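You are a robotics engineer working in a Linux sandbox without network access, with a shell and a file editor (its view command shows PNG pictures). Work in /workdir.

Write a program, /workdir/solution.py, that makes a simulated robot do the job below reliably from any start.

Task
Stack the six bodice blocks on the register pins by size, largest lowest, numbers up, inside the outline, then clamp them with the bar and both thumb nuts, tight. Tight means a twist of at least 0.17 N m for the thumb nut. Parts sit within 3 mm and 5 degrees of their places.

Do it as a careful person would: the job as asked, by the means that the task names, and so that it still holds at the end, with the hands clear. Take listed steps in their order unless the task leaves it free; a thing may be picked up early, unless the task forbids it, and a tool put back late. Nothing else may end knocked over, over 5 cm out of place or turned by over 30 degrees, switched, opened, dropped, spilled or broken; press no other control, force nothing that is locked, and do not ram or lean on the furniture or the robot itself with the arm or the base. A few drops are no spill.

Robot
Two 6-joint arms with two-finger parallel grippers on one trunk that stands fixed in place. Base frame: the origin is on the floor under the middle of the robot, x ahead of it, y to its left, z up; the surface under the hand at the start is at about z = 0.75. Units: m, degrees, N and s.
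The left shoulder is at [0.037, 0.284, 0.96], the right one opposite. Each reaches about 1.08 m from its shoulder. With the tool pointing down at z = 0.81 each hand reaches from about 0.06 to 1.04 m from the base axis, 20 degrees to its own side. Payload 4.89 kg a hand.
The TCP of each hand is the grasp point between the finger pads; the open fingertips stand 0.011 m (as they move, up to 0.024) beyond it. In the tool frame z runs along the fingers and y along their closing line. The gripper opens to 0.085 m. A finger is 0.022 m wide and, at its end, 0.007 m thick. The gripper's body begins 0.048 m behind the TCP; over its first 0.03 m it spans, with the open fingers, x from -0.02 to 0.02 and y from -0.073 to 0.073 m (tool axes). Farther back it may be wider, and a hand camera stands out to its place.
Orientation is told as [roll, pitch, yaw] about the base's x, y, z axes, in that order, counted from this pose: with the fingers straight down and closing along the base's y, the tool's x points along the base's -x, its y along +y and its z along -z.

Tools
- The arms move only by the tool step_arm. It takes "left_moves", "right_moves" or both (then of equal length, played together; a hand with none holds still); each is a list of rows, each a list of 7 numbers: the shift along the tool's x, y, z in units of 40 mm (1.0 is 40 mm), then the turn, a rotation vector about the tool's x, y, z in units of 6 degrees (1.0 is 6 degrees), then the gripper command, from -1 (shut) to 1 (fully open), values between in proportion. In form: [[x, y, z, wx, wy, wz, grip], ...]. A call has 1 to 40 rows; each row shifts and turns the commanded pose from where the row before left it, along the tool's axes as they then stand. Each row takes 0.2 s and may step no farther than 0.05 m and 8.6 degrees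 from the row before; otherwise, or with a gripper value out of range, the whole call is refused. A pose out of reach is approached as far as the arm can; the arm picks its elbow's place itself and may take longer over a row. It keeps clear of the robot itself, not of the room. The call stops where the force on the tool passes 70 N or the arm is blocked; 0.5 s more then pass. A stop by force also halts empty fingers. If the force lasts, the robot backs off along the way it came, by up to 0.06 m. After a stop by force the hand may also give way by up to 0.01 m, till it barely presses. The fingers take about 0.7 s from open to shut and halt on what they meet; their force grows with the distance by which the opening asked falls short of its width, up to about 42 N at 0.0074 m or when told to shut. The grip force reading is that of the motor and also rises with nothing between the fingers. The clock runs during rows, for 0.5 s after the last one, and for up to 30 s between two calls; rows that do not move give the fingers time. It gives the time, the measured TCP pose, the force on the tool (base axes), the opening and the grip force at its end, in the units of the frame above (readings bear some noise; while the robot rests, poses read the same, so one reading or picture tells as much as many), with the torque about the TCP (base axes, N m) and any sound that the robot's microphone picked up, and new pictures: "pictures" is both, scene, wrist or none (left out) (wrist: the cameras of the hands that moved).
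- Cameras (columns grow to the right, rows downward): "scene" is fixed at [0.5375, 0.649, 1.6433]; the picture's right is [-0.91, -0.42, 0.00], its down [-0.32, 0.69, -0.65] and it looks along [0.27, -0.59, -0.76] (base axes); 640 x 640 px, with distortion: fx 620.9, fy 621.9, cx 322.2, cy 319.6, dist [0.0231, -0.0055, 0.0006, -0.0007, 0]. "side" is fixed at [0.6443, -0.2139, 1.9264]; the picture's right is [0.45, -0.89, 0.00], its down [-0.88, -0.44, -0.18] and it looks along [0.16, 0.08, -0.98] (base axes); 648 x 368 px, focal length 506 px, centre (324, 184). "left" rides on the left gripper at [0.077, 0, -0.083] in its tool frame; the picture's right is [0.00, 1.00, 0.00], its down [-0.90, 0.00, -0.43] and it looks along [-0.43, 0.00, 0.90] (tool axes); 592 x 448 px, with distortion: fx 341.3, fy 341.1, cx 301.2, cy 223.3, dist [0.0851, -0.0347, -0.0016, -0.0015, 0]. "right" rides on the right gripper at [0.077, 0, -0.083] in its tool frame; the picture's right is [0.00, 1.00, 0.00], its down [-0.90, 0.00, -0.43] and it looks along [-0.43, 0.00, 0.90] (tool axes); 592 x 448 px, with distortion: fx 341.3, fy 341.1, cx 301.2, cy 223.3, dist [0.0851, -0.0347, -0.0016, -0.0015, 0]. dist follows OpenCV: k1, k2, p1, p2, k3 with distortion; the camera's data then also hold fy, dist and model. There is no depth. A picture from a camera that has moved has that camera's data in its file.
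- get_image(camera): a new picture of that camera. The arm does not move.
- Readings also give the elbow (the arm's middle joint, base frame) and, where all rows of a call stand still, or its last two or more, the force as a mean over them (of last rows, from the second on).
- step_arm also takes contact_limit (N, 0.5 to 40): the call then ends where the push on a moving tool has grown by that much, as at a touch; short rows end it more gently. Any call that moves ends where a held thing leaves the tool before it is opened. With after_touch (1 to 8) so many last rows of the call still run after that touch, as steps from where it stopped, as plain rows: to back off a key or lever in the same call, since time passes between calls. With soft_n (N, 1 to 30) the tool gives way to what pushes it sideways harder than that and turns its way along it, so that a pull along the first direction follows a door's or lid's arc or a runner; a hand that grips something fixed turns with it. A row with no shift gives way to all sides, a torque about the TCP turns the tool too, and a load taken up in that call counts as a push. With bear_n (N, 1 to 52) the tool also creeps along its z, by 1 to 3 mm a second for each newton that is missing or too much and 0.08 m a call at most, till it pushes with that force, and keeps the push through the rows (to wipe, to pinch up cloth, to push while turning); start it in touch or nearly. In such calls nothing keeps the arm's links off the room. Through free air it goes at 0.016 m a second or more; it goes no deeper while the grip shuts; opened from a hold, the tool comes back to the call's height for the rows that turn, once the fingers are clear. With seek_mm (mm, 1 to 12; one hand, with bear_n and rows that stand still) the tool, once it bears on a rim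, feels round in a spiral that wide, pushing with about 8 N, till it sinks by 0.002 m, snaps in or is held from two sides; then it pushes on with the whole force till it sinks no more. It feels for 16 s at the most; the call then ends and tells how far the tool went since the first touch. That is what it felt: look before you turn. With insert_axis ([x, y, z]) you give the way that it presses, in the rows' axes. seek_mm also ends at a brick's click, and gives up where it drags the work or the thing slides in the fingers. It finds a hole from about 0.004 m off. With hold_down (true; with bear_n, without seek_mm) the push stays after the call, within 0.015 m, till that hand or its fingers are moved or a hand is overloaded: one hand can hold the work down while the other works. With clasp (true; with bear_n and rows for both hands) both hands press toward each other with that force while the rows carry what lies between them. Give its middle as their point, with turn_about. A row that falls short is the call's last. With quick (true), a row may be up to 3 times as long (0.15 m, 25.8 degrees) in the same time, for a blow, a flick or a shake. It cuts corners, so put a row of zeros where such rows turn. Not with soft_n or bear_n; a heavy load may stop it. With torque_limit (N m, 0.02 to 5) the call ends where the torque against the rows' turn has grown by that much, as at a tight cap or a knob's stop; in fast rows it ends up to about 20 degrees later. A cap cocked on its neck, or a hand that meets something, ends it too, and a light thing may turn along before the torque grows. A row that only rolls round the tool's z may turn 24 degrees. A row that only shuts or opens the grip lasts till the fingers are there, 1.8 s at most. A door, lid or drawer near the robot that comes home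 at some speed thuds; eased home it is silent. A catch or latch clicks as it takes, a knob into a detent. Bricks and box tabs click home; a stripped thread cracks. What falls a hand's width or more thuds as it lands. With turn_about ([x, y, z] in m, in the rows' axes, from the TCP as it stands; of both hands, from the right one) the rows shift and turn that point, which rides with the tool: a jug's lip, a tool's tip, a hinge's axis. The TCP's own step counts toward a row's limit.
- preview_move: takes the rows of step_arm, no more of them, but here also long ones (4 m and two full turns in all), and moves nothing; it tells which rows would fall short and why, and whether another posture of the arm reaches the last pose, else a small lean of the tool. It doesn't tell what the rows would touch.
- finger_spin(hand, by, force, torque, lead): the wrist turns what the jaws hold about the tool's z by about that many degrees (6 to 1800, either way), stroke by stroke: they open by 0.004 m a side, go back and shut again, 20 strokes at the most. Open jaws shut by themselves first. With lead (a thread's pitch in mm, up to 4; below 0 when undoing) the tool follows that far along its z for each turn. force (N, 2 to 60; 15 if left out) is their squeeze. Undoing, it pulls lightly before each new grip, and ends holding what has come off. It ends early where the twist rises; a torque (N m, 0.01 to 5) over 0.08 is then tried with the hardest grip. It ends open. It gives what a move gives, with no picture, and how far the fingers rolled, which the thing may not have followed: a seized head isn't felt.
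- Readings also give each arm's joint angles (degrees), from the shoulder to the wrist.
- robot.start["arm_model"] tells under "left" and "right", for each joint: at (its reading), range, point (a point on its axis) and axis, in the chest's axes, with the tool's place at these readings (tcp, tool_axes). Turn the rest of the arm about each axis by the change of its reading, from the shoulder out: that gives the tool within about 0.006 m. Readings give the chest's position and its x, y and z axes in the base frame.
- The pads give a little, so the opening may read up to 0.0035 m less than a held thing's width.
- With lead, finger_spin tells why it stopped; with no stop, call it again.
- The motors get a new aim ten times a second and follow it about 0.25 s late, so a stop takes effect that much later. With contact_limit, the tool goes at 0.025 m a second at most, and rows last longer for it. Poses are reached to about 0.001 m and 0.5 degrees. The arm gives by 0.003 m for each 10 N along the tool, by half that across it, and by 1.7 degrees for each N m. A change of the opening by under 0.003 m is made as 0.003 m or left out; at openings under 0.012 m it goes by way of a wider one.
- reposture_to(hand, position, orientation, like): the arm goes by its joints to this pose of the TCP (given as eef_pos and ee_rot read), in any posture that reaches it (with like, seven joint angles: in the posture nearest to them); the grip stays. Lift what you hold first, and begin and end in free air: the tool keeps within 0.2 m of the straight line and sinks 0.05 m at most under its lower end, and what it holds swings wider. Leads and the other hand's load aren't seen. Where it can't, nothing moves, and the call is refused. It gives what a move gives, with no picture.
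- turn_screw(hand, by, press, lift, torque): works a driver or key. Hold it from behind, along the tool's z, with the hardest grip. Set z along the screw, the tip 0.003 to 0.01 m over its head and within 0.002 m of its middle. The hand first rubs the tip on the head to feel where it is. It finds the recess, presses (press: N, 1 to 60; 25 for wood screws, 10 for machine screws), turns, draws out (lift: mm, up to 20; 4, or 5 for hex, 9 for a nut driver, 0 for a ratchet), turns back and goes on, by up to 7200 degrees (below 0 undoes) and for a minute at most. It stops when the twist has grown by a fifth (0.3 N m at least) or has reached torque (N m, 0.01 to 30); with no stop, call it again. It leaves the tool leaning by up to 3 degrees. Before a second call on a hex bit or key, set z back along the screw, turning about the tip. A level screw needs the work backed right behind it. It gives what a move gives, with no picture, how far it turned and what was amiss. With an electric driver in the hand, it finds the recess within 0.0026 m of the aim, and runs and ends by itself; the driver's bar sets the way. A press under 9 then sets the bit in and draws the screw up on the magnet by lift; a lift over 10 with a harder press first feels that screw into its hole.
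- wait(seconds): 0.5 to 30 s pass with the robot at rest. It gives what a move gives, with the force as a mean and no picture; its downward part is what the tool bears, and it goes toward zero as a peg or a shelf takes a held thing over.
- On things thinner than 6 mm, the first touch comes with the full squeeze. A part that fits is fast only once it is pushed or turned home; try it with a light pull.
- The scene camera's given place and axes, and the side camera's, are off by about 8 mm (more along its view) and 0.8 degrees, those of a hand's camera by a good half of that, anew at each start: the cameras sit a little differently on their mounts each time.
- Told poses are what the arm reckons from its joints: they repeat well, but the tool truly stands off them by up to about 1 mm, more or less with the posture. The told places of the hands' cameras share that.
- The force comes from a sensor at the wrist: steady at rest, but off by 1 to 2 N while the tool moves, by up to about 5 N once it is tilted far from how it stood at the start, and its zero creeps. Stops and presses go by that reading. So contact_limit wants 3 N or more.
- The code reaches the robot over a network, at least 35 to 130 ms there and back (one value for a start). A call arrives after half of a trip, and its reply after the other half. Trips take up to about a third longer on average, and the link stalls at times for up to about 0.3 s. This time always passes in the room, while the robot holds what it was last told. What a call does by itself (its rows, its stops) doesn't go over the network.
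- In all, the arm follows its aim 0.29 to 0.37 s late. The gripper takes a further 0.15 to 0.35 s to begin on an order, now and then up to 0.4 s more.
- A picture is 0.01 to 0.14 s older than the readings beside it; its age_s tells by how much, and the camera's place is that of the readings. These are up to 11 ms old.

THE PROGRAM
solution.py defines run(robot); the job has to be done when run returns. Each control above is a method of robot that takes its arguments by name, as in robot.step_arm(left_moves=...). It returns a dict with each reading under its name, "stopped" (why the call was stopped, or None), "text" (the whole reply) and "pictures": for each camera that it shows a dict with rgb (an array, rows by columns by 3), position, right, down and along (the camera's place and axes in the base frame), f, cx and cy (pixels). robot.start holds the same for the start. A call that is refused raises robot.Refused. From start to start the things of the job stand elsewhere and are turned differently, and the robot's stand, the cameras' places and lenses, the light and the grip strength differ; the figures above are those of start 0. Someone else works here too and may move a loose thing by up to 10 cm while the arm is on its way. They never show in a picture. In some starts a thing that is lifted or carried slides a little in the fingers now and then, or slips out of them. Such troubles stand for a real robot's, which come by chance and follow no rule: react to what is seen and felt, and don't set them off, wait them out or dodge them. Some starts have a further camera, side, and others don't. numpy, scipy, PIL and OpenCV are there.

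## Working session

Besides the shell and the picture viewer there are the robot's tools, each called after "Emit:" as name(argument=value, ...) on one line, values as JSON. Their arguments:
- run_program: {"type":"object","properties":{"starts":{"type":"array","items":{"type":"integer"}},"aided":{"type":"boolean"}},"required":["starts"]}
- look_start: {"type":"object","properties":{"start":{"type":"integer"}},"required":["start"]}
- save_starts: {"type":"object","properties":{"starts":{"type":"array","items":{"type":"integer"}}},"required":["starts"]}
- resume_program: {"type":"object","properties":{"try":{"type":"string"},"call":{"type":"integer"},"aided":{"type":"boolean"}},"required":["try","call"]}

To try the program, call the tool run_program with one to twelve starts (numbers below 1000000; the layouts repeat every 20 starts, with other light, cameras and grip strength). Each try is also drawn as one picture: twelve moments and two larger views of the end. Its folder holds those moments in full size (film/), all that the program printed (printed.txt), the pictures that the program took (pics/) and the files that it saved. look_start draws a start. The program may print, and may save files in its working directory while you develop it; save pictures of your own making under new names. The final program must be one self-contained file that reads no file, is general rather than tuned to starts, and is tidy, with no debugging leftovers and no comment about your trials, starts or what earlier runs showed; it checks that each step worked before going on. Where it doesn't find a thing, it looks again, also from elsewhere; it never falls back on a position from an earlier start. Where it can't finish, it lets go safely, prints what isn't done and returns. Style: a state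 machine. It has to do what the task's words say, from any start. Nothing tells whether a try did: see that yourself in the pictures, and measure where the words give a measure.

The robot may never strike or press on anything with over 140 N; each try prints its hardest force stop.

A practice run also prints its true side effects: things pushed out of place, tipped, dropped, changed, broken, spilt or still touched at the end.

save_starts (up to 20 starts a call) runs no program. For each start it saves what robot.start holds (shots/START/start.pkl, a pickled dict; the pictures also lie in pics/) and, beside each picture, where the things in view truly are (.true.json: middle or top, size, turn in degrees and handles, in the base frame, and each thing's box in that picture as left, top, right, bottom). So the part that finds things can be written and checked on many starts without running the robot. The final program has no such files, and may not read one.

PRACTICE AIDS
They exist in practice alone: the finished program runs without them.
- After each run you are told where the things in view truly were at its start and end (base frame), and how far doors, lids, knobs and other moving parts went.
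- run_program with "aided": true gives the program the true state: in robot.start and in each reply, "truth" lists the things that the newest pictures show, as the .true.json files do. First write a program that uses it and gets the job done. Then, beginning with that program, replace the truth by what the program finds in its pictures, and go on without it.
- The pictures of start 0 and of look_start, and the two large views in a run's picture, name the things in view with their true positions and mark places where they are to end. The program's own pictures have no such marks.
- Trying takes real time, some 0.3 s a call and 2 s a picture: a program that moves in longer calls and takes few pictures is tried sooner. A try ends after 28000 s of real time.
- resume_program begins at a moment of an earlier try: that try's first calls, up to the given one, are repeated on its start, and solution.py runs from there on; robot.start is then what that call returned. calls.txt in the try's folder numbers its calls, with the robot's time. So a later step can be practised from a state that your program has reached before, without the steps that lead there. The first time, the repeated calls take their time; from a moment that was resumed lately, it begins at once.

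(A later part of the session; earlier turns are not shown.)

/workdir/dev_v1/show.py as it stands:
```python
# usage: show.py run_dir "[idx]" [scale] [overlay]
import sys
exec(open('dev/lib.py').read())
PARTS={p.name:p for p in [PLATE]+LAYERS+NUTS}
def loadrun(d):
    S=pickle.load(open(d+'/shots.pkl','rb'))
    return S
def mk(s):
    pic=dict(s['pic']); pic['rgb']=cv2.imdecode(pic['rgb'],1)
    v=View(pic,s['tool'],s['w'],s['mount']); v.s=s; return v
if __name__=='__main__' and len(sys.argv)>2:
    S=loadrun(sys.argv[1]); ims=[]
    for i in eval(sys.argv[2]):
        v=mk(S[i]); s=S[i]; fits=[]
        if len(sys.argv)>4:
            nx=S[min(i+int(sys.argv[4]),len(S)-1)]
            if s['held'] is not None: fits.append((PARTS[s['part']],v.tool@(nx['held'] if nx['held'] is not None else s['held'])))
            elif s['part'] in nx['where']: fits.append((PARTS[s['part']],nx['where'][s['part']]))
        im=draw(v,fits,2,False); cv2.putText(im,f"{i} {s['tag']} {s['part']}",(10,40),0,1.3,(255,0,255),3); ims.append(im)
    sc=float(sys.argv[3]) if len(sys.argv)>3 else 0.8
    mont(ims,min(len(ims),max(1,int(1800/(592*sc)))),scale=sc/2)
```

Emit:
run_program(starts=[400,401,402,403,404,405,406,407,408,409,410,411])

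```text
start 400: the program ran to its end; ended at 1228 s after 342 calls; force stops 0; side effects: none; picture: runs/037_start400/film.png
truly, at the start (base frame, m): register plate middle [0.835, 0.092, 0.785], turned -94.0 degrees; bodice block middle [0.849, 0.32, 0.77], turned -92.0 degrees; bodice block middle [0.808, -0.05, 0.77], turned -91.0 degrees; bodice block middle [0.85, 0.232, 0.77], turned -88.0 degrees; bodice block middle [0.808, -0.233, 0.77], turned -90.0 degrees; bodice block middle [0.844, 0.417, 0.77], turned -87.0 degrees; bodice block middle [0.806, -0.138, 0.77], turned -86.0 degrees; clamp bar middle [0.743, 0.279, 0.771], turned 1.0 degrees; thumb nut middle [0.716, 0.107, 0.757], turned 68.0 degrees; thumb nut middle [0.705, -0.074, 0.766], turned -105.0 degrees; top rail middle [0.738, -0.425, 0.772], turned -90.0 degrees; binding reel middle [0.841, -0.342, 0.786], turned 0.0 degrees; binding reel middle [0.841, -0.396, 0.786], turned 0.0 degrees; binding reel middle [0.841, -0.45, 0.786], turned 0.0 degrees; reel parts board middle [0.798, -0.45, 0.758], turned -90.0 degrees; binding reel middle [0.841, -0.504, 0.786], turned 0.0 degrees
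truly, at the end (base frame, m): register plate middle [0.835, 0.092, 0.785], turned -94.0 degrees; bodice block middle [0.842, 0.092, 0.769], turned -93.0 degrees; bodice block middle [0.842, 0.092, 0.775], turned -93.0 degrees; bodice block middle [0.841, 0.093, 0.781], turned -94.0 degrees; bodice block middle [0.841, 0.093, 0.787], turned -94.0 degrees; bodice block middle [0.841, 0.094, 0.793], turned -94.0 degrees; bodice block middle [0.84, 0.095, 0.799], turned -93.0 degrees; clamp bar middle [0.832, 0.102, 0.806], turned 86.0 degrees; thumb nut middle [0.859, 0.1, 0.817], turned 48.0 degrees; thumb nut middle [0.805, 0.103, 0.817], turned -107.0 degrees; top rail middle [0.738, -0.425, 0.772], turned -90.0 degrees; end knob middle [0.738, -0.568, 0.769], turned -90.0 degrees; reel parts board middle [0.798, -0.45, 0.758], turned -90.0 degrees
Done: the stack is clamped and both nuts are tight.

start 401: the program ran to its end; ended at 2162 s after 721 calls; force stops 0; side effects: nest nut0 on the floor; picture: runs/037_start401/film.png
truly, at the start (base frame, m): register plate middle [0.829, 0.19, 0.785], turned -98.0 degrees; bodice block middle [0.872, 0.431, 0.77], turned -89.0 degrees; bodice block middle [0.829, 0.05, 0.77], turned -92.0 degrees; bodice block middle [0.878, 0.343, 0.77], turned -85.0 degrees; bodice block middle [0.827, -0.134, 0.77], turned -91.0 degrees; bodice block middle [0.861, 0.527, 0.77], turned -84.0 degrees; bodice block middle [0.826, -0.038, 0.77], turned -87.0 degrees; clamp bar middle [0.768, 0.384, 0.771], turned 4.0 degrees; thumb nut middle [0.707, 0.095, 0.766], turned 170.0 degrees; thumb nut middle [0.678, -0.025, 0.762], turned -92.0 degrees; top rail middle [0.738, -0.325, 0.772], turned -90.0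 degrees; nut parts board middle [0.798, -0.042, 0.758], turned -90.0 degrees; binding reel middle [0.841, -0.242, 0.786], turned 0.0 degrees; binding reel middle [0.841, -0.296, 0.786], turned 0.0 degrees; reel parts board middle [0.798, -0.35, 0.758], turned -90.0 degrees; binding reel middle [0.841, -0.35, 0.786], turned 0.0 degrees
truly, at the end (base frame, m): 
pick: the first thumb nut is not in the fingers
pick: the second thumb nut is not where it was
Not done: the second thumb nut is not in place; the second thumb nut is not tight

start 402: the program ran to its end; ended at 1174 s after 343 calls; force stops 0; side effects: none; picture: runs/037_start402/film.png
truly, at the start (base frame, m): register plate middle [0.73, 0.08, 0.785], turned -90.0 degrees; bodice block middle [0.781, 0.33, 0.77], turned -86.0 degrees; bodice block middle [0.706, -0.054, 0.77], turned -91.0 degrees; bodice block middle [0.791, 0.242, 0.77], turned -82.0 degrees; bodice block middle [0.709, -0.237, 0.77], turned -90.0 degrees; bodice block middle [0.766, 0.425, 0.77], turned -81.0 degrees; bodice block middle [0.705, -0.142, 0.77], turned -86.0 degrees; clamp bar middle [0.68, 0.278, 0.771], turned 7.0 degrees; thumb nut middle [0.578, -0.077, 0.766], turned 139.0 degrees; thumb nut middle [0.629, -0.178, 0.766], turned -103.0 degrees; bar parts board middle [0.749, 0.327, 0.758], turned -83.0 degrees; top rail middle [0.638, -0.425, 0.772], turned -90.0 degrees; binding reel middle [0.741, -0.396, 0.786], turned 0.0 degrees; binding reel middle [0.741, -0.342, 0.786], turned 0.0 degrees; binding reel middle [0.741, -0.45, 0.786], turned 0.0 degrees; reel parts board middle [0.698, -0.45, 0.758], turned -90.0 degrees
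truly, at the end (base frame, m): register plate middle [0.729, 0.08, 0.785], turned -90.0 degrees; bodice block middle [0.737, 0.08, 0.769], turned -90.0 degrees; bodice block middle [0.737, 0.081, 0.775], turned -90.0 degrees; bodice block middle [0.736, 0.082, 0.781], turned -90.0 degrees; bodice block middle [0.736, 0.082, 0.787], turned -90.0 degrees; bodice block middle [0.735, 0.083, 0.793], turned -90.0 degrees; bodice block middle [0.734, 0.083, 0.799], turned -90.0 degrees; clamp bar middle [0.726, 0.089, 0.806], turned 89.0 degrees; thumb nut middle [0.699, 0.09, 0.817], turned 144.0 degrees; thumb nut middle [0.753, 0.09, 0.817], turned -102.0 degrees; top rail middle [0.638, -0.425, 0.772], turned -90.0 degrees; end knob middle [0.638, -0.568, 0.769], turned -90.0 degrees; binding reel middle [0.741, -0.504, 0.786], turned 0.0 degrees; reel parts board middle [0.698, -0.45, 0.758], turned -90.0 degrees; binding reel middle [0.741, -0.45, 0.786], turned 0.0 degrees; binding reel middle [0.741, -0.558, 0.786], turned 0.0 degrees
Done: the stack is clamped and both nuts are tight.

start 403: the program ran to its end; ended at 1139 s after 336 calls; force stops 0; side effects: none; picture: runs/037_start403/film.png
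truly, at the start (base frame, m): register plate middle [0.725, 0.135, 0.785], turned -89.0 degrees; bodice block middle [0.723, 0.368, 0.77], turned -94.0 degrees; bodice block middle [0.729, 0.0, 0.77], turned -92.0 degrees; bodice block middle [0.721, 0.28, 0.77], turned -90.0 degrees; bodice block middle [0.727, -0.183, 0.77], turned -91.0 degrees; bodice block middle [0.721, 0.465, 0.77], turned -89.0 degrees; bodice block middle [0.726, -0.088, 0.77], turned -87.0 degrees; clamp bar middle [0.615, 0.331, 0.771], turned -1.0 degrees; thumb nut middle [0.618, 0.018, 0.766], turned 165.0 degrees; thumb nut middle [0.584, -0.06, 0.76], turned -51.0 degrees; bar parts board middle [0.691, 0.37, 0.758], turned -91.0 degrees; top rail middle [0.638, -0.375, 0.772], turned -90.0 degrees; binding reel middle [0.741, -0.292, 0.786], turned 0.0 degrees; nut parts board middle [0.698, -0.092, 0.758], turned -90.0 degrees; binding reel middle [0.741, -0.346, 0.786], turned 0.0 degrees; binding reel middle [0.741, -0.4, 0.786], turned 0.0 degrees
truly, at the end (base frame, m): register plate middle [0.725, 0.135, 0.785], turned -89.0 degrees; bodice block middle [0.732, 0.135, 0.769], turned -88.0 degrees; bodice block middle [0.732, 0.136, 0.775], turned -88.0 degrees; bodice block middle [0.731, 0.136, 0.781], turned -89.0 degrees; bodice block middle [0.73, 0.137, 0.787], turned -88.0 degrees; bodice block middle [0.73, 0.137, 0.793], turned -89.0 degrees; bodice block middle [0.729, 0.138, 0.799], turned -89.0 degrees; clamp bar middle [0.721, 0.144, 0.806], turned -88.0 degrees; thumb nut middle [0.694, 0.144, 0.817], turned 165.0 degrees; thumb nut middle [0.748, 0.145, 0.817], turned 112.0 degrees; end knob middle [0.638, -0.518, 0.769], turned -90.0 degrees; top rail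 middle [0.638, -0.375, 0.772], turned -90.0 degrees; binding reel middle [0.741, -0.508, 0.786], turned 0.0 degrees; binding reel middle [0.741, -0.454, 0.786], turned 0.0 degrees; reel parts board middle [0.698, -0.4, 0.758], turned -90.0 degrees; binding reel middle [0.741, -0.4, 0.786], turned 0.0 degrees
Done: the stack is clamped and both nuts are tight.

start 404: the program ran to its end; ended at 1124 s after 334 calls; force stops 0; side effects: none; picture: runs/037_start404/film.png
truly, at the start (base frame, m): register plate middle [0.79, 0.19, 0.785], turned -90.0 degrees; bodice block middle [0.827, 0.428, 0.77], turned -87.0 degrees; bodice block middle [0.779, 0.05, 0.77], turned -92.0 degrees; bodice block middle [0.835, 0.34, 0.77], turned -83.0 degrees; bodice block middle [0.777, -0.134, 0.77], turned -91.0 degrees; bodice block middle [0.814, 0.524, 0.77], turned -82.0 degrees; bodice block middle [0.776, -0.038, 0.77], turned -87.0 degrees; clamp bar middle [0.724, 0.379, 0.771], turned 6.0 degrees; thumb nut middle [0.679, 0.158, 0.757], turned -94.0 degrees; thumb nut middle [0.63, 0.036, 0.757], turned 95.0 degrees; bar parts board middle [0.795, 0.426, 0.758], turned -84.0 degrees; top rail middle [0.688, -0.325, 0.772], turned -90.0 degrees; binding reel middle [0.791, -0.242, 0.786], turned 0.0 degrees; binding reel middle [0.791, -0.296, 0.786], turned 0.0 degrees; nut parts board middle [0.748, -0.042, 0.758], turned -90.0 degrees; reel parts board middle [0.748, -0.35, 0.758], turned -90.0 degrees
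truly, at the end (base frame, m): register plate middle [0.79, 0.19, 0.785], turned -90.0 degrees; bodice block middle [0.797, 0.191, 0.769], turned -90.0 degrees; bodice block middle [0.798, 0.19, 0.775], turned -90.0 degrees; bodice block middle [0.796, 0.191, 0.781], turned -90.0 degrees; bodice block middle [0.796, 0.193, 0.787], turned -90.0 degrees; bodice block middle [0.795, 0.193, 0.793], turned -91.0 degrees; bodice block middle [0.795, 0.194, 0.799], turned -90.0 degrees; clamp bar middle [0.787, 0.2, 0.806], turned -90.0 degrees; thumb nut middle [0.76, 0.2, 0.817], turned -92.0 degrees; thumb nut middle [0.814, 0.2, 0.817], turned 83.0 degrees; end knob middle [0.688, -0.468, 0.769], turned -90.0 degrees; top rail middle [0.688, -0.325, 0.772], turned -90.0 degrees; binding reel middle [0.791, -0.458, 0.786], turned 0.0 degrees; binding reel middle [0.791, -0.404, 0.786], turned 0.0 degrees; reel parts board middle [0.748, -0.35, 0.758], turned -90.0 degrees; binding reel middle [0.791, -0.35, 0.786], turned 0.0 degrees
Done: the stack is clamped and both nuts are tight.

start 405: the program ran to its end; ended at 1361 s after 376 calls; force stops 0; side effects: none; picture: runs/037_start405/film.png
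truly, at the start (base frame, m): register plate middle [0.74, 0.24, 0.785], turned -90.0 degrees; bodice block middle [0.762, 0.471, 0.77], turned -99.0 degrees; bodice block middle [0.726, 0.094, 0.77], turned -91.0 degrees; bodice block middle [0.752, 0.383, 0.77], turned -95.0 degrees; bodice block middle [0.727, -0.089, 0.77], turned -90.0 degrees; bodice block middle [0.769, 0.567, 0.77], turned -94.0 degrees; bodice block middle [0.725, 0.006, 0.77], turned -86.0 degrees; clamp bar middle [0.652, 0.444, 0.771], turned -6.0 degrees; thumb nut middle [0.616, 0.044, 0.766], turned 67.0 degrees; thumb nut middle [0.607, -0.04, 0.766], turned -17.0 degrees; bar parts board middle [0.73, 0.475, 0.758], turned -96.0 degrees; top rail middle [0.638, -0.275, 0.772], turned -90.0 degrees; binding reel middle [0.741, -0.192, 0.786], turned 0.0 degrees; binding reel middle [0.741, -0.246, 0.786], turned 0.0 degrees; nut parts board middle [0.697, 0.002, 0.758], turned -89.0 degrees; binding reel middle [0.741, -0.3, 0.786], turned 0.0 degrees
truly, at the end (base frame, m): register plate middle [0.74, 0.24, 0.785], turned -90.0 degrees; bodice block middle [0.748, 0.241, 0.769], turned -90.0 degrees; bodice block middle [0.747, 0.241, 0.775], turned -90.0 degrees; bodice block middle [0.746, 0.242, 0.781], turned -90.0 degrees; bodice block middle [0.746, 0.242, 0.787], turned -89.0 degrees; bodice block middle [0.746, 0.243, 0.793], turned -89.0 degrees; bodice block middle [0.745, 0.244, 0.799], turned -90.0 degrees; clamp bar middle [0.737, 0.25, 0.806], turned -90.0 degrees; thumb nut middle [0.71, 0.25, 0.817], turned 84.0 degrees; thumb nut middle [0.764, 0.25, 0.817], turned -1.0 degrees; end knob middle [0.638, -0.418, 0.769], turned -90.0 degrees; binding reel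 middle [0.741, -0.408, 0.786], turned 0.0 degrees; bar parts board middle [0.73, 0.475, 0.758], turned -96.0 degrees; top rail middle [0.638, -0.275, 0.772], turned -90.0 degrees; binding reel middle [0.741, -0.354, 0.786], turned 0.0 degrees; reel rack base middle [0.75, -0.585, 0.767], turned -90.0 degrees
pick: the block 14 is not in the fingers
pick: the block 8 is not in the fingers
pick: the first thumb nut is not where it was
Done: the stack is clamped and both nuts are tight.

start 406: the program ran to its end; ended at 1267 s after 350 calls; force stops 0; side effects: none; picture: runs/037_start406/film.png
truly, at the start (base frame, m): register plate middle [0.815, 0.093, 0.785], turned -92.0 degrees; bodice block middle [0.909, 0.329, 0.77], turned -92.0 degrees; bodice block middle [0.829, -0.05, 0.77], turned -92.0 degrees; bodice block middle [0.91, 0.241, 0.77], turned -88.0 degrees; bodice block middle [0.827, -0.233, 0.77], turned -91.0 degrees; bodice block middle [0.905, 0.426, 0.77], turned -87.0 degrees; bodice block middle [0.826, -0.138, 0.77], turned -87.0 degrees; clamp bar middle [0.803, 0.289, 0.771], turned 1.0 degrees; thumb nut middle [0.702, 0.006, 0.761], turned -158.0 degrees; thumb nut middle [0.723, -0.188, 0.766], turned 124.0 degrees; top rail middle [0.738, -0.425, 0.772], turned -90.0 degrees; binding reel middle [0.841, -0.342, 0.786], turned 0.0 degrees; binding reel middle [0.841, -0.396, 0.786], turned 0.0 degrees; reel parts board middle [0.798, -0.45, 0.758], turned -90.0 degrees; binding reel middle [0.841, -0.45, 0.786], turned 0.0 degrees; end knob middle [0.738, -0.568, 0.769], turned -90.0 degrees
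truly, at the end (base frame, m): register plate middle [0.815, 0.093, 0.785], turned -93.0 degrees; bodice block middle [0.823, 0.092, 0.769], turned -92.0 degrees; bodice block middle [0.822, 0.093, 0.775], turned -93.0 degrees; bodice block middle [0.821, 0.094, 0.781], turned -92.0 degrees; bodice block middle [0.821, 0.094, 0.787], turned -93.0 degrees; bodice block middle [0.821, 0.096, 0.793], turned -93.0 degrees; bodice block middle [0.82, 0.096, 0.799], turned -92.0 degrees; clamp bar middle [0.812, 0.103, 0.806], turned 87.0 degrees; thumb nut middle [0.785, 0.104, 0.817], turned 99.0 degrees; thumb nut middle [0.839, 0.102, 0.817], turned 129.0 degrees; top rail middle [0.738, -0.425, 0.772], turned -90.0 degrees; end knob middle [0.738, -0.568, 0.769], turned -90.0 degrees; reel parts board middle [0.798, -0.45, 0.758], turned -90.0 degrees
Done: the stack is clamped and both nuts are tight.

start 407: the program ran to its end; ended at 1146 s after 341 calls; force stops 0; side effects: none; picture: runs/037_start407/film.png
truly, at the start (base frame, m): register plate middle [0.69, 0.09, 0.785], turned -90.0 degrees; bodice block middle [0.692, 0.313, 0.77], turned -96.0 degrees; bodice block middle [0.679, -0.05, 0.77], turned -92.0 degrees; bodice block middle [0.687, 0.224, 0.77], turned -92.0 degrees; bodice block middle [0.677, -0.234, 0.77], turned -91.0 degrees; bodice block middle [0.695, 0.409, 0.77], turned -91.0 degrees; bodice block middle [0.676, -0.138, 0.77], turned -87.0 degrees; clamp bar middle [0.583, 0.28, 0.771], turned -3.0 degrees; thumb nut middle [0.545, 0.129, 0.757], turned -127.0 degrees; thumb nut middle [0.527, -0.173, 0.757], turned 133.0 degrees; binding reel middle [0.691, -0.342, 0.786], turned 0.0 degrees;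 binding reel middle [0.691, -0.396, 0.786], turned 0.0 degrees; nut parts board middle [0.648, -0.142, 0.758], turned -90.0 degrees; binding reel middle [0.691, -0.45, 0.786], turned 0.0 degrees; top rail middle [0.588, -0.425, 0.772], turned -90.0 degrees; reel parts board middle [0.648, -0.45, 0.758], turned -90.0 degrees
truly, at the end (base frame, m): register plate middle [0.69, 0.09, 0.785], turned -90.0 degrees; bodice block middle [0.698, 0.09, 0.769], turned -90.0 degrees; bodice block middle [0.697, 0.09, 0.775], turned -90.0 degrees; bodice block middle [0.696, 0.092, 0.781], turned -90.0 degrees; bodice block middle [0.696, 0.092, 0.787], turned -90.0 degrees; bodice block middle [0.695, 0.093, 0.793], turned -90.0 degrees; bodice block middle [0.695, 0.093, 0.799], turned -91.0 degrees; clamp bar middle [0.686, 0.1, 0.806], turned -90.0 degrees; thumb nut middle [0.66, 0.1, 0.817], turned -141.0 degrees; thumb nut middle [0.714, 0.1, 0.817], turned 150.0 degrees; top rail middle [0.588, -0.425, 0.772], turned -90.0 degrees; end knob middle [0.588, -0.568, 0.769], turned -90.0 degrees; binding reel middle [0.691, -0.504, 0.786], turned 0.0 degrees; binding reel middle [0.691, -0.45, 0.786], turned 0.0 degrees; binding reel middle [0.691, -0.558, 0.786], turned 0.0 degrees; reel parts board middle [0.648, -0.45, 0.758], turned -90.0 degrees
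Done: the stack is clamped and both nuts are tight.

start 408: the program ran to its end; ended at 1095 s after 342 calls; force stops 0; side effects: none; picture: runs/037_start408/film.png
truly, at the start (base frame, m): register plate middle [0.775, 0.091, 0.785], turned -86.0 degrees; bodice block middle [0.798, 0.33, 0.77], turned -93.0 degrees; bodice block middle [0.768, -0.06, 0.77], turned -94.0 degrees; bodice block middle [0.797, 0.241, 0.77], turned -89.0 degrees; bodice block middle [0.76, -0.243, 0.77], turned -93.0 degrees; bodice block middle [0.796, 0.426, 0.77], turned -88.0 degrees; bodice block middle [0.762, -0.148, 0.77], turned -89.0 degrees; clamp bar middle [0.691, 0.292, 0.771], turned 0.0 degrees; thumb nut middle [0.662, 0.043, 0.757], turned 16.0 degrees; thumb nut middle [0.681, -0.132, 0.766], turned -136.0 degrees; bar parts board middle [0.766, 0.331, 0.758], turned -90.0 degrees; nut parts board middle [0.734, -0.151, 0.758], turned -92.0 degrees; binding reel middle [0.791, -0.342, 0.786], turned 0.0 degrees; top rail middle [0.688, -0.425, 0.772], turned -90.0 degrees; binding reel middle [0.791, -0.396, 0.786], turned 0.0 degrees; binding reel middle [0.791, -0.45, 0.786], turned 0.0 degrees
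truly, at the end (base frame, m): register plate middle [0.775, 0.091, 0.785], turned -86.0 degrees; bodice block middle [0.782, 0.092, 0.769], turned -86.0 degrees; bodice block middle [0.782, 0.093, 0.775], turned -86.0 degrees; bodice block middle [0.782, 0.094, 0.781], turned -86.0 degrees; bodice block middle [0.78, 0.093, 0.787], turned -86.0 degrees; bodice block middle [0.78, 0.095, 0.793], turned -86.0 degrees; bodice block middle [0.779, 0.094, 0.799], turned -86.0 degrees; clamp bar middle [0.771, 0.101, 0.806], turned -87.0 degrees; thumb nut middle [0.744, 0.099, 0.817], turned 13.0 degrees; thumb nut middle [0.798, 0.103, 0.817], turned -137.0 degrees; top rail middle [0.688, -0.425, 0.772], turned -90.0 degrees; end knob middle [0.688, -0.568, 0.769], turned -90.0 degrees; reel parts board middle [0.748, -0.45, 0.758], turned -90.0 degrees; binding reel middle [0.791, -0.504, 0.786], turned 0.0 degrees; binding reel middle [0.791, -0.45, 0.786], turned 0.0 degrees; binding reel middle [0.791, -0.558, 0.786], turned 0.0 degrees
Done: the stack is clamped and both nuts are tight.

start 409: the program ran to its end; ended at 1126 s after 333 calls; force stops 0; side effects: none; picture: runs/037_start409/film.png
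truly, at the start (base frame, m): register plate middle [0.783, 0.242, 0.785], turned -93.0 degrees; bodice block middle [0.776, 0.472, 0.77], turned -95.0 degrees; bodice block middle [0.779, 0.1, 0.77], turned -92.0 degrees; bodice block middle [0.773, 0.384, 0.77], turned -91.0 degrees; bodice block middle [0.777, -0.084, 0.77], turned -91.0 degrees; bodice block middle [0.776, 0.569, 0.77], turned -90.0 degrees; bodice block middle [0.776, 0.012, 0.77], turned -87.0 degrees; clamp bar middle [0.668, 0.436, 0.771], turned -2.0 degrees; thumb nut middle [0.675, 0.14, 0.766], turned 97.0 degrees; thumb nut middle [0.621, 0.045, 0.757], turned 139.0 degrees; top rail middle [0.688, -0.275, 0.772], turned -90.0 degrees; binding reel middle [0.791, -0.192, 0.786], turned 0.0 degrees; binding reel middle [0.791, -0.246, 0.786], turned 0.0 degrees; binding reel middle [0.791, -0.3, 0.786], turned 0.0 degrees; reel parts board middle [0.748, -0.3, 0.758], turned -90.0 degrees; nut parts board middle [0.748, 0.008, 0.758], turned -90.0 degrees
truly, at the end (base frame, m): register plate middle [0.782, 0.242, 0.785], turned -92.0 degrees; bodice block middle [0.79, 0.242, 0.769], turned -93.0 degrees; bodice block middle [0.789, 0.242, 0.775], turned -93.0 degrees; bodice block middle [0.79, 0.243, 0.781], turned -92.0 degrees; bodice block middle [0.789, 0.244, 0.787], turned -92.0 degrees; bodice block middle [0.788, 0.245, 0.793], turned -92.0 degrees; bodice block middle [0.787, 0.245, 0.799], turned -92.0 degrees; clamp bar middle [0.78, 0.252, 0.806], turned -93.0 degrees; thumb nut middle [0.753, 0.253, 0.817], turned 94.0 degrees; thumb nut middle [0.807, 0.251, 0.817], turned 137.0 degrees; end knob middle [0.688, -0.418, 0.769], turned -90.0 degrees; bar parts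 board middle [0.744, 0.474, 0.758], turned -92.0 degrees; top rail middle [0.688, -0.275, 0.772], turned -90.0 degrees; binding reel middle [0.791, -0.408, 0.786], turned 0.0 degrees; binding reel middle [0.791, -0.354, 0.786], turned 0.0 degrees; reel rack base middle [0.8, -0.585, 0.767], turned -90.0 degrees
Done: the stack is clamped and both nuts are tight.

start 410: the program ran to its end; ended at 1319 s after 352 calls; force stops 0; side effects: none; picture: runs/037_start410/film.png
truly, at the start (base frame, m): register plate middle [0.824, 0.138, 0.785], turned -94.0 degrees; bodice block middle [0.867, 0.377, 0.77], turned -87.0 degrees; bodice block middle [0.829, 0.0, 0.77], turned -92.0 degrees; bodice block middle [0.876, 0.289, 0.77], turned -83.0 degrees; bodice block middle [0.827, -0.184, 0.77], turned -91.0 degrees; bodice block middle [0.855, 0.473, 0.77], turned -82.0 degrees; bodice block middle [0.826, -0.088, 0.77], turned -87.0 degrees; clamp bar middle [0.765, 0.328, 0.771], turned 6.0 degrees; thumb nut middle [0.701, 0.137, 0.757], turned -65.0 degrees; thumb nut middle [0.702, -0.076, 0.766], turned -111.0 degrees; top rail middle [0.738, -0.375, 0.772], turned -90.0 degrees; binding reel middle [0.841, -0.292, 0.786], turned 0.0 degrees; binding reel middle [0.841, -0.346, 0.786], turned 0.0 degrees; binding reel middle [0.841, -0.4, 0.786], turned 0.0 degrees; reel parts board middle [0.798, -0.4, 0.758], turned -90.0 degrees; end knob middle [0.738, -0.518, 0.769], turned -90.0 degrees
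truly, at the end (base frame, m): register plate middle [0.824, 0.138, 0.785], turned -94.0 degrees; bodice block middle [0.832, 0.137, 0.769], turned -94.0 degrees; bodice block middle [0.832, 0.138, 0.775], turned -94.0 degrees; bodice block middle [0.831, 0.138, 0.781], turned -94.0 degrees; bodice block middle [0.83, 0.139, 0.787], turned -94.0 degrees; bodice block middle [0.83, 0.14, 0.793], turned -94.0 degrees; bodice block middle [0.83, 0.141, 0.799], turned -94.0 degrees; clamp bar middle [0.822, 0.148, 0.806], turned 85.0 degrees; thumb nut middle [0.849, 0.146, 0.817], turned -78.0 degrees; thumb nut middle [0.795, 0.15, 0.817], turned -89.0 degrees; end knob middle [0.738, -0.518, 0.769], turned -90.0 degrees; top rail middle [0.738, -0.375, 0.772], turned -90.0 degrees
pick: the second thumb nut is not where it was
Done: the stack is clamped and both nuts are tight.

start 411: the program ran to its end; ended at 1141 s after 339 calls; force stops 0; side effects: none; picture: runs/037_start411/film.png
truly, at the start (base frame, m): register plate middle [0.708, 0.243, 0.785], turned -92.0 degrees; bodice block middle [0.715, 0.483, 0.77], turned -90.0 degrees; bodice block middle [0.724, 0.1, 0.77], turned -93.0 degrees; bodice block middle [0.719, 0.395, 0.77], turned -86.0 degrees; bodice block middle [0.717, -0.083, 0.77], turned -92.0 degrees; bodice block middle [0.706, 0.579, 0.77], turned -85.0 degrees; bodice block middle [0.719, 0.013, 0.77], turned -88.0 degrees; clamp bar middle [0.61, 0.438, 0.771], turned 3.0 degrees; thumb nut middle [0.613, 0.127, 0.766], turned 175.0 degrees; thumb nut middle [0.597, 0.063, 0.766], turned 89.0 degrees; binding reel middle [0.741, -0.192, 0.786], turned 0.0 degrees; top rail middle [0.638, -0.275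, 0.772], turned -90.0 degrees; binding reel middle [0.741, -0.246, 0.786], turned 0.0 degrees; bar parts board middle [0.683, 0.482, 0.758], turned -87.0 degrees; binding reel middle [0.741, -0.3, 0.786], turned 0.0 degrees; reel parts board middle [0.698, -0.3, 0.758], turned -90.0 degrees
truly, at the end (base frame, m): register plate middle [0.708, 0.243, 0.785], turned -92.0 degrees; bodice block middle [0.716, 0.243, 0.769], turned -91.0 degrees; bodice block middle [0.715, 0.243, 0.775], turned -91.0 degrees; bodice block middle [0.715, 0.244, 0.781], turned -92.0 degrees; bodice block middle [0.714, 0.244, 0.787], turned -92.0 degrees; bodice block middle [0.713, 0.246, 0.793], turned -92.0 degrees; bodice block middle [0.713, 0.247, 0.799], turned -92.0 degrees; clamp bar middle [0.705, 0.253, 0.806], turned -93.0 degrees; thumb nut middle [0.678, 0.254, 0.817], turned 173.0 degrees; thumb nut middle [0.732, 0.252, 0.817], turned 91.0 degrees; end knob middle [0.638, -0.418, 0.769], turned -90.0 degrees; bar parts board middle [0.683, 0.482, 0.758], turned -87.0 degrees; binding reel middle [0.741, -0.408, 0.786], turned 0.0 degrees; top rail middle [0.638, -0.275, 0.772], turned -90.0 degrees; binding reel middle [0.741, -0.354, 0.786], turned 0.0 degrees; reel rack base middle [0.75, -0.585, 0.767], turned -90.0 degrees
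Done: the stack is clamped and both nuts are tight.
```

```bash
cd /workdir; rm -rf runs/*/pics; n=$(grep -n "^FIND first thumb" runs/037_start401/log.txt | head -1 | cut -d: -f1); awk -v n=$n 'NR>=n && NR<=n+75' runs/037_start401/log.txt | cut -c1-220
```

```text
FIND first thumb nut #227 t491
    best_fit first thumb nut [96, 97, 98, 99] sup 0.74 like 0.75 True [707.4  94.7 774.1] yaw 180.0 tilt 3.1 d [  1.4   1.2   5.3  -4.8   1.1 179.9]
    plan left rpy [  0.  -3. -15.] grip [  0.   0. 165.] [ 0.   0.  12.9] w 24+14 c 3 joints [-16.  85.  90.   1.   1.] rest False cpu 2.9
PICK first thumb nut #231 t507
    fit first thumb nut [100, 101] sup 0.82 h 0.90 w 0.80 vis 1.00 [708.4  94.6 772.7] yaw 179.0 tilt 2.7 d [ 1.  -0.1 -1.4 -0.1  0.5 -1. ]
    #237 l t523 to [707.8  94.8 785.5] el 85 err [-0.4 -0.5  0.1  0.   0.1 -0.2] F [-0.4, -0.3, -0.7] w 0.0376 g 0.1 5 
    #239 l t527 to [707.8  94.8 805.5] el 84 err [-0.5 -0.3  0.8 -0.  -0.  -0.2] F [-0.7, 0.3, -1.5] w 0.0236 g 23.0 12 
  !! Setback('the first thumb nut is not in the fingers')
RECOVER first thumb nut #241 t530
FIND first thumb nut #242 t531
    best_fit first thumb nut [102, 103, 104, 105] sup 0.53 like 0.50 True [672.6 -25.1 761.6] yaw 3.8 tilt 94.7 d [ -35.5 -120.1   -2.4   -1.4  -94.7   -0.3]
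PUSH first thumb nut #247 t549
    #251 l t563 to [677.4 -56.2 793.9] el 69 err [ 0.5 -0.   0.  -0.1 -0.1  0.3] F [0.0, 0.0, 0.2] w 0.0 g 17.8 4 
    #252 l t567 to [677.4  -5.2 793.9] el 76 err [ 0.  -0.4 -0.8 -0.1 -0.1  0.3] F [-0.8, -0.7, -0.3] w 0.0 g 13.2 5 
    #253 l t568 to [677.4  -8.2 793.9] el 76 err [ 0.4  0.1 -0.5 -0.1 -0.1  0.3] F [-1.1, -0.1, -0.1] w 0.0 g 18.6 5 
RESURVEY first thumb nut #255 t571
    search [106, 107, 108, 109, 110, 111, 112, 113, 114, 115, 116, 117] 
       register plate [826.9 201.6 765.3] yaw -98.0 tilt 0.6
    search [106, 107, 108, 109, 110, 111, 112, 113, 114, 115, 116, 117]
    boards [ 0.3  0.  -0.1 -0.  -0.  -0. ] [ 0.   0.1 -0.1 -0.   0.   0. ]
FIND first thumb nut #270 t605
    best_fit first thumb nut [118, 119, 120, 121] sup 0.73 like 0.71 True [670.7  15.3 761.2] yaw -150.9 tilt 89.6 d [  -5.8    0.2   -7.6  126.2    1.  -127. ]
    plan right rpy [   0.   37. -179.] grip [  0. -53.   0.] [-15.2   0.    6.9] w 24+14 c 44 joints [ 31.  98.  72. 155.   1.] rest False cpu 2.6
PICK first thumb nut #274 t626
    fit first thumb nut [122, 123] sup 0.66 h 0.72 w 0.57 vis 1.00 [670.5  15.5 761.6] yaw -123.8 tilt 89.9 d [-0.1  0.2  0.4 -0.  -0.2 -1.1]
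    #280 r t647 to [663.7  15.5 776.8] el 98 err [ 0.5  0.4 -0.7 -0.2  0.1  0.2] F [-0.4, -1.0, 0.4] w 0.0376 g 0.1 5 
    #282 r t651 to [663.7  15.5 796.8] el 98 err [ 0.1  0.8 -0.3 -0.2  0.1  0.2] F [-0.2, -1.8, 0.1] w 0.0236 g 23.0 12 
ALIGN first thumb nut #284 t654
    best_fit first thumb nut [125] sup 0.69 h 0.78 w 0.69 vis 0.71 [706.4 212.3 869.5] yaw 51.8 tilt 54.0 d [-2.   1.8  0.3  5.6  5.7  4.5]
    fit first thumb nut [125] sup 0.66 h 0.49 w 0.66 vis 0.65 [708.5 210.2 869.1] yaw 36.1 tilt 52.7 d [ 0.1 -0.3 -0.1 -0.   0.1 -0.6]
    fit register plate [124, 125] sup 0.70 h 0.00 w 0.69 vis 0.48 [827.2 201.6 765.6] yaw -97.4 tilt 0.0 d [0.2 0.  0.4 0.  0.  0.5]
    best_fit first thumb nut [126] sup 0.81 h 0.90 w 0.81 vis 0.67 [799.1 204.5 839.6] yaw 37.4 tilt 2.0 d [-1.4 -1.  -0.  -1.5  1.1  0. ]
    fit first thumb nut [126] sup 0.68 h 0.69 w 0.68 vis 0.65 [800.5 205.5 839.7] yaw 37.6 tilt 0.2 d [ 0.1 -0.1  0.  -0.1  0.   0.2]
    fit register plate [124, 125, 126] sup 0.69 h 0.56 w 0.56 vis 1.00 [827.1 201.1 766.1] yaw -98.1 tilt 0.0 d [-0.1 -0.5  0.5 -0.  -0.  -0.6]
INSERT first thumb nut #288 t667
    #289 r t668 to [788.7 196.2 844.7] el 64 err [ 0.1  0.7  0.2  0.2 -0.2  0.1] F [0.4, -1.0, -1.8] w 0.0236 g 22.7  
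    #290 r t669 to [788.7 196.2 843.7] el 64 err [ 0.1 -0.8  0.3  0.2 -0.2  0.1] F [0.4, -1.7, -1.7] w 0.0236 g 23.1  
    #291 r t672 to [788.7 196.2 835.7] el 64 err [-0.2 -0.3  0.4  0.2 -0.1  0.1] F [-0.7, -1.1, -1.3] w 0.0236 g 22.7 4 row 9 (right hand): the force on the tool changed by as much as 
    #293 r t675 to [779.  188.7 845.1] el 68 err [-0.2 -0.3  0.6  0.   0.   0. ] F [0.3, -1.4, -1.2] w 0.0376 g 0.1  
CHECK first thumb nut #295 t677
    fit register plate [127, 128, 129, 130] sup 0.87 h 0.73 w 0.78 vis 1.00 [827.6 200.5 766. ] yaw -97.9 tilt 0.0 d [ 0.6 -0.5 -0.   0.  -0.   0.1]
    best_fit first thumb nut [127, 128, 129, 130] sup 0.65 h 0.92 w 0.57 vis 1.00 [800.8 204.4 830.7] yaw -97.9 tilt 0.8 d [-0.1  0.1  6.6  0.8 -0.1  0. ]
TIGHTEN first thumb nut #301 t700
    #305 l t709 to [800.8 204.4 845.3] el 69 err [-0.4 -0.2  1.   0.1 -0.2 -0.1] F [0.0, -0.4, -0.5] w 0.038 g 0.0 5 
    spin 1000 0.12 t 774.1 [0.8004, 0.2047, 0.8441] [0.7, 0.4, -106.0] 1000.0 7 None 
    spin 1000 0.12 t 836.6 [0.8, 0.2043, 0.8429] [0.5, 0.2, -156.2] 950.0 6 None 
    spin 1000 0.12 t 871.1 [0.8002, 0.2043, 0.8431] [0.0, -0.8, -7.2] 201.0 4 the twist at the wrist rose to the torque asked for 
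    spin 900 0.29 t 948.1 [0.8005, 0.204, 0.8438] [0.3, -1.1, -71.6] 602.0 10 None 
    spin 600 0.19 t 964.3 [0.8005, 0.2041, 0.8441] [0.2, -1.0, -60.6] 40.0 2 the twist at the wrist rose to the torque asked for 
    fit register plate [131, 132, 133, 134] sup 0.84 h 0.63 w 0.70 vis 1.00 [827.7 200.4 765.9] yaw -98.0 tilt 0.0 d [ 0.  -0.1 -0.1  0.  -0.  -0. ]
    best_fit first thumb nut [131, 132, 133, 134] sup 0.63 h 0.86 w 0.56 vis 1.00 [800.8 204.4 824.6] yaw -97.9 tilt 4.1 d [-0.1  0.2  0.7  4.1  0.3  0.1]
FIND second thumb nut #317 t985
    best_fit second thumb nut [135, 136, 137, 138] sup 0.39 like 0.23 False [ 853.9 -179.   765.3] yaw 56.2 tilt 59.1 d [  9.8 292.8  -3.4 -34.   51.5  54. ]
    best_fit second thumb nut [139, 140, 141, 142] none
RESURVEY second thumb nut #328 t1029
    search [143, 144, 145, 146, 147, 148, 149, 150, 151, 152, 153, 154] 
       register plate [827.5 200.3 765.5] yaw -97.9 tilt 0.1
    search [143, 144, 145, 146, 147, 148, 149, 150, 151, 152, 153, 154]
    boards [-0.2 -0.1 -0.1 -0.   0.   0. ] [-0.2 -0.1 -0.1  0.   0.  -0. ]
FIND second thumb nut #342 t1060
    best_fit second thumb nut [155, 156, 157, 158] none
RESURVEY second thumb nut #348 t1085
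    search [159, 160, 161, 162, 163, 164, 165, 166, 167, 168, 169, 170] 
       register plate [827.6 200.4 765.5] yaw -97.9 tilt 0.0
    search [159, 160, 161, 162, 163, 164, 165, 166, 167, 168, 169, 170]
    boards [ 0.2 -0.1 -0.1 -0.   0.  -0. ] [ 0.2  0.2 -0.   0.   0.  -0. ]
FIND second thumb nut #362 t1117
    best_fit second thumb nut [171, 172, 173, 174] none
RESURVEY second thumb nut #368 t1142
    search [175, 176, 177, 178, 179, 180, 181, 182, 183, 184, 185, 186]
    search [175, 176, 177, 178, 179, 180, 181, 182, 183, 184, 185, 186]
    boards [-0.1  0.2 -0.1 -0.   0.   0. ] [-0.  -0.2 -0.1  0.   0.  -0. ]
FIND second thumb nut #382 t1174
    best_fit second thumb nut [187, 188, 189, 190] sup 0.47 like 0.26 True [ 854.6 -178.3  766.1] yaw 58.6 tilt 58.6 d [ 10.4 293.5  -2.6 -31.7  52.3  54.3]
    plan right rpy [-1. 14. 60.] grip [  0. -45.   0.] [-15.6   0.   10.9] w 24+14 c 42 joints [11. 41. 79. 49.  1.] rest False cpu 2.3
PICK second thumb nut #388 t1198
```

```bash
cd /workdir && python3 dev/brief.py 037; for s in 405 410; do echo == $s; grep -n -B4 -A8 "!!" runs/037_start$s/log.txt | cut -c1-200; done
```

```text
== 037_start400 Done: the stack is clamped and both nuts are tight.
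== 037_start401 Not done: the second thumb nut is not in place; the second t
   179:first thumb nut !first thumb nut is not in fingers')! FI PUSH RE sweep sweep FI (90deg z761) PI AL IN CH TI
   249:second thumb nut !second thumb nut is not where it was')! FI RE sweep sweep FI RE sweep sweep FI RE sweep sweep FI RE sweep sweep FI RE sweep sweep FI RE sweep sweep FI RE sweep sweep FI RE sweep sweep FI RE sweep sweep FI RE sweep sweep FI RE sweep sweep FI RE sweep sweep FI RE sweep sweep FI RE sweep sweep FI RE sweep sweep FI RE sweep sweep FI
== 037_start402 Done: the stack is clamped and both nuts are tight.
== 037_start403 Done: the stack is clamped and both nuts are tight.
== 037_start404 Done: the stack is clamped and both nuts are tight.
== 037_start405 Done: the stack is clamped and both nuts are tight.
   68:block 14 !block 14 is not in fingers')! FI (0deg z772) PI AL IN CH
   146:block 8 !block 8 is not in fingers')! FI (0deg z773) PI AL IN CH
   199:first thumb nut !first thumb nut is not where it was')! FI (6deg z773) PI AL IN CH TI
== 037_start406 Done: the stack is clamped and both nuts are tight.
== 037_start407 Done: the stack is clamped and both nuts are tight.
== 037_start408 Done: the stack is clamped and both nuts are tight.
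== 037_start409 Done: the stack is clamped and both nuts are tight.
== 037_start410 Done: the stack is clamped and both nuts are tight.
   206:second thumb nut !second thumb nut is not where it was')! FI (0deg z764) PI AL IN CH TI
== 037_start411 Done: the stack is clamped and both nuts are tight.
== 405
64-PICK block 14 #90 t215
65-    fit block 14 [49, 50] sup 0.83 h 0.70 w 0.81 vis 1.00 [743.  392.6 772.6] yaw -95.0 tilt 0.1 d [ 0.2  0.2  0.5 -0.   0.1 -0.1]
66-    #96 l t226 to [758.5 382.5 783.6] el 88 err [-0.1  0.5 -0.4 -0.   0.1  0.1] F [-0.2, 0.4, -0.5] w 0.0683 g 0.1 5 
67-    #98 l t230 to [758.5 382.5 803.6] el 87 err [ 0.2  0.5 -3.7 -0.  -0.   0.1] F [0.3, 0.3, -0.3] w 0.0317 g 1.8 12 row 6 (left hand): the held thing left the tool; the commanded p
68:  !! Setback('the block 14 is not in the fingers')
69-RECOVER block 14 #98 t230
70-FIND block 14 #101 t235
71-    best_fit block 14 [51, 52, 53] sup 0.81 like 0.84 True [742.5 392.  772.5] yaw -95.2 tilt 0.1 d [-0.7 -0.6 -0.5 -0.  -0.1 -0.2]
72-    plan left rpy [-0. -0. -5.] grip [ 0.  0. 90.] [ 8.7 16.4 11. ] w 54+14 c 0 joints [  8.  88.  90. -13.   1.] rest False cpu 0.2
73-PICK block 14 #105 t243
74-    fit block 14 [54, 55] sup 0.83 h 0.68 w 0.81 vis 1.00 [742.6 392.2 772.6] yaw -95.4 tilt 0.1 d [ 0.1  0.2  0.1  0.2  0.1 -0.2]
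75-    #111 l t254 to [758.1 382.  783.5] el 88 err [-0.1  0.1  0.2 -0.1 -0.2  0.1] F [0.3, 0.0, -0.6] w 0.0683 g 0.0 5 
76-    #113 l t259 to [758.1 382.  803.5] el 87 err [ 0.3  0.   0.5 -0.  -0.   0.1] F [0.3, 0.1, -0.9] w 0.0541 g 27.3 12 
--
142-PICK block 8 #192 t416
143-    fit block 8 [84, 85] sup 0.73 h 0.74 w 0.65 vis 1.00 [715.6  12.  773.3] yaw -85.9 tilt 0.1 d [ 0.  -0.1  0.3 -0.1  0.4 -0. ]
144-    #198 l t440 to [730.    6.6 785.7] el 67 err [-0.2  0.4  0.3  0.1 -0.3 -0.1] F [0.1, 0.0, 0.0] w 0.0591 g 0.1 5 
145-    #200 l t443 to [730.    6.6 805.7] el 67 err [ 0.1  0.3 -1.9 -0.1 -0.2 -0.1] F [-0.3, 0.4, -0.4] w 0.0314 g 1.1 12 row 7 (left hand): the held thing left the tool; the commanded p
146:  !! Setback('the block 8 is not in the fingers')
147-RECOVER block 8 #200 t443
148-FIND block 8 #203 t448
149-    best_fit block 8 [86, 87, 88] sup 0.57 like 0.74 True [715.8  13.7 773. ] yaw -85.8 tilt 0.4 d [-0.   1.9  0.  -0.1 -0.4  0.2]
150-    plan left rpy [-0. -0.  4.] grip [ 0.  0. 90.] [ 6.4 14.  12.5] w 45+14 c 0 joints [-22.  68.  90.  26.   1.] rest False cpu 11.2
151-    cpu 11.2
152-PICK block 8 #207 t456
153-    fit block 8 [89, 90] sup 0.79 h 0.75 w 0.76 vis 1.00 [715.8  13.8 773.7] yaw -85.9 tilt 0.3 d [-0.1  0.1  0.7  0.1  0.7 -0.1]
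154-    #213 l t479 to [730.3   8.4 786.2] el 67 err [ 0.5  0.3 -0.1  0.4 -0.1 -0.3] F [0.2, 0.7, 0.1] w 0.0591 g 0.0 5 
--
195-    best_fit first thumb nut [106, 107, 108, 109] sup 0.64 like 0.64 True [615.6  44.  772.9] yaw -59.6 tilt 7.5 d [ -1.1  -0.8   4.2   5.6   5.6 -59.7]
196-    plan left rpy [  5.   5. -29.] grip [ 0.  0. 30.] [ 0.   0.  12.9] w 24+14 c 3 joints [-25.  88.  84.  -5.   1.] rest False cpu 2.8
197-PICK first thumb nut #264 t584
198-    fit first thumb nut [110, 111] sup 0.31 h 0.43 w 0.00 vis 1.00 [615.7  44.2 772.6] yaw -59.0 tilt 7.5 d [ 0.1  0.2 -0.3 -0.1  0.   0.6]
199:  !! Setback('the first thumb nut is not where it was')
200-RECOVER first thumb nut #268 t597
201-FIND first thumb nut #270 t600
202-    best_fit first thumb nut [112, 113, 114, 115] sup 0.70 like 0.69 True [652.4   1.4 772.9] yaw 0.1 tilt 6.1 d [ 36.7 -42.6  -0.    0.6  -6.9  59.3]
203-    plan left rpy [  4.   5. -30.] grip [  0.   0. -30.] [ 0.   0.  12.9] w 24+14 c 3 joints [-26.  77.  86.  -4.   1.] rest False cpu 2.5
204-PICK first thumb nut #275 t617
205-    fit first thumb nut [116, 117] sup 0.59 h 0.91 w 0.54 vis 1.00 [652.4   1.6 773.1] yaw 0.7 tilt 5.9 d [ 0.   0.2  0.2 -0.1  0.   0.6]
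206-    #281 l t633 to [652.8   0.4 785.9] el 77 err [-0.3 -0.8 -0.4 -0.2  0.1 -0. ] F [-0.4, 0.6, -0.1] w 0.0383 g 0.0 5 
207-    #283 l t637 to [652.8   0.4 805.9] el 76 err [-0.4 -0.5 -1.  -0.2  0.1 -0.1] F [-0.4, 0.0, -1.8] w 0.0241 g 27.6 12 
== 410
202-    best_fit second thumb nut [113, 114, 115, 116] sup 0.81 like 0.81 True [701.  137.4 764.3] yaw -150.2 tilt 2.7 d [   0.9    0.2   -4.4   -0.4    3.6 -150.2]
203-    plan left rpy [  2.   2. -15.] grip [  0.   0. 135.] [ 0.   0.  12.9] w 24+14 c 3 joints [-14.  86.  88.  -2.   1.] rest False cpu 2.9
204-PICK second thumb nut #283 t868
205-    fit second thumb nut [117, 118] sup 0.43 h 0.50 w 0.04 vis 1.00 [701.2 137.5 764.2] yaw -149.9 tilt 2.7 d [ 0.1  0.1 -0.1  0.   0.1  0.3]
206:  !! Setback('the second thumb nut is not where it was')
207-RECOVER second thumb nut #287 t882
208-FIND second thumb nut #289 t884
209-    best_fit second thumb nut [119, 120, 121, 122] sup 0.82 like 0.82 True [714.  235.6 764.4] yaw 59.9 tilt 0.3 d [  13.    98.2    0.1   -2.5    3.2 -149.9]
210-    plan left rpy [ 0.  0. -0.] grip [  0.   0. -60.] [ 0.   0.  12.9] w 24+14 c 3 joints [-4. 91. 90.  4.  1.] rest False cpu 2.5
211-PICK second thumb nut #294 t902
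212-    fit second thumb nut [123, 124] sup 0.83 h 0.95 w 0.83 vis 1.00 [714.5 235.6 763.8] yaw 59.9 tilt 0.6 d [ 0.4 -0.  -0.6  0.1  0.3  0. ]
213-    #300 l t919 to [714.6 235.5 776.6] el 91 err [ 0.3 -0.1  0.4 -0.   0.2 -0. ] F [-0.4, -1.0, 0.7] w 0.0385 g 0.1 5 
214-    #302 l t922 to [714.6 235.5 796.6] el 91 err [ 0.4  0.1  0.4 -0.   0.2 -0. ] F [-0.6, -0.3, -0.7] w 0.0241 g 22.8 12 
```

```bash
cd /workdir && sed -n '236,246p' runs/037_start401/calls.txt | cut -c1-260; ls runs/037_start401/film; python3 dev/show.py runs/037_start401 "[100,101,102,103,106,108]" 1.0; awk 'NR>=225 && NR<=262' runs/037_start401/log.txt | grep -v -E "search|register|boards" | cut -c1-200
```

```text
236 521.4 s step_arm
237 523.3 s step_arm
238 525.0 s step_arm
239 527.2 s step_arm
240 528.5 s step_arm
241 529.9 s step_arm
242 531.4 s step_arm
243 533.7 s step_arm
244 535.7 s step_arm
245 538.0 s step_arm
246 542.2 s step_arm
00_0s.png
01_51s.png
02_120s.png
03_175s.png
04_274s.png
05_421s.png
06_645s.png
07_1002s.png
08_1234s.png
09_1445s.png
10_1781s.png
11_2162s.png
    best_fit second thumb nut [139, 140, 141, 142] none
RESURVEY second thumb nut #328 t1029
FIND second thumb nut #342 t1060
    best_fit second thumb nut [155, 156, 157, 158] none
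RESURVEY second thumb nut #348 t1085
FIND second thumb nut #362 t1117
    best_fit second thumb nut [171, 172, 173, 174] none
RESURVEY second thumb nut #368 t1142
FIND second thumb nut #382 t1174
    best_fit second thumb nut [187, 188, 189, 190] sup 0.47 like 0.26 True [ 854.6 -178.3  766.1] yaw 58.6 tilt 58.6 d [ 10.4 293.5  -2.6 -31.7  52.3  54.3]
    plan right rpy [-1. 14. 60.] grip [  0. -45.   0.] [-15.6   0.   10.9] w 24+14 c 42 joints [11. 41. 79. 49.  1.] rest False cpu 2.3
PICK second thumb nut #388 t1198
    fit second thumb nut [191, 192] sup 0.09 h 0.00 w 0.07 vis 1.00 [ 854.5 -178.1  766.2] yaw 62.1 tilt 58.6 d [-0.1  0.3  0.1 -0.  -0.   3.5]
  !! Setback('the second thumb nut is not where it was')
RECOVER second thumb nut #392 t1213
FIND second thumb nut #394 t1216
    best_fit second thumb nut [193, 194, 195, 196] none
RESURVEY second thumb nut #399 t1234
FIND second thumb nut #413 t1266
    best_fit second thumb nut [209, 210, 211, 212] sup 0.36 like 0.24 False [ 840.5 -221.8  763.8] yaw 129.6 tilt 127.0 d [ -4.4 250.6  -5.   65.4 117.1 -44.9]
    best_fit second thumb nut [213, 214, 215, 216] none
RESURVEY second thumb nut #423 t1311
```

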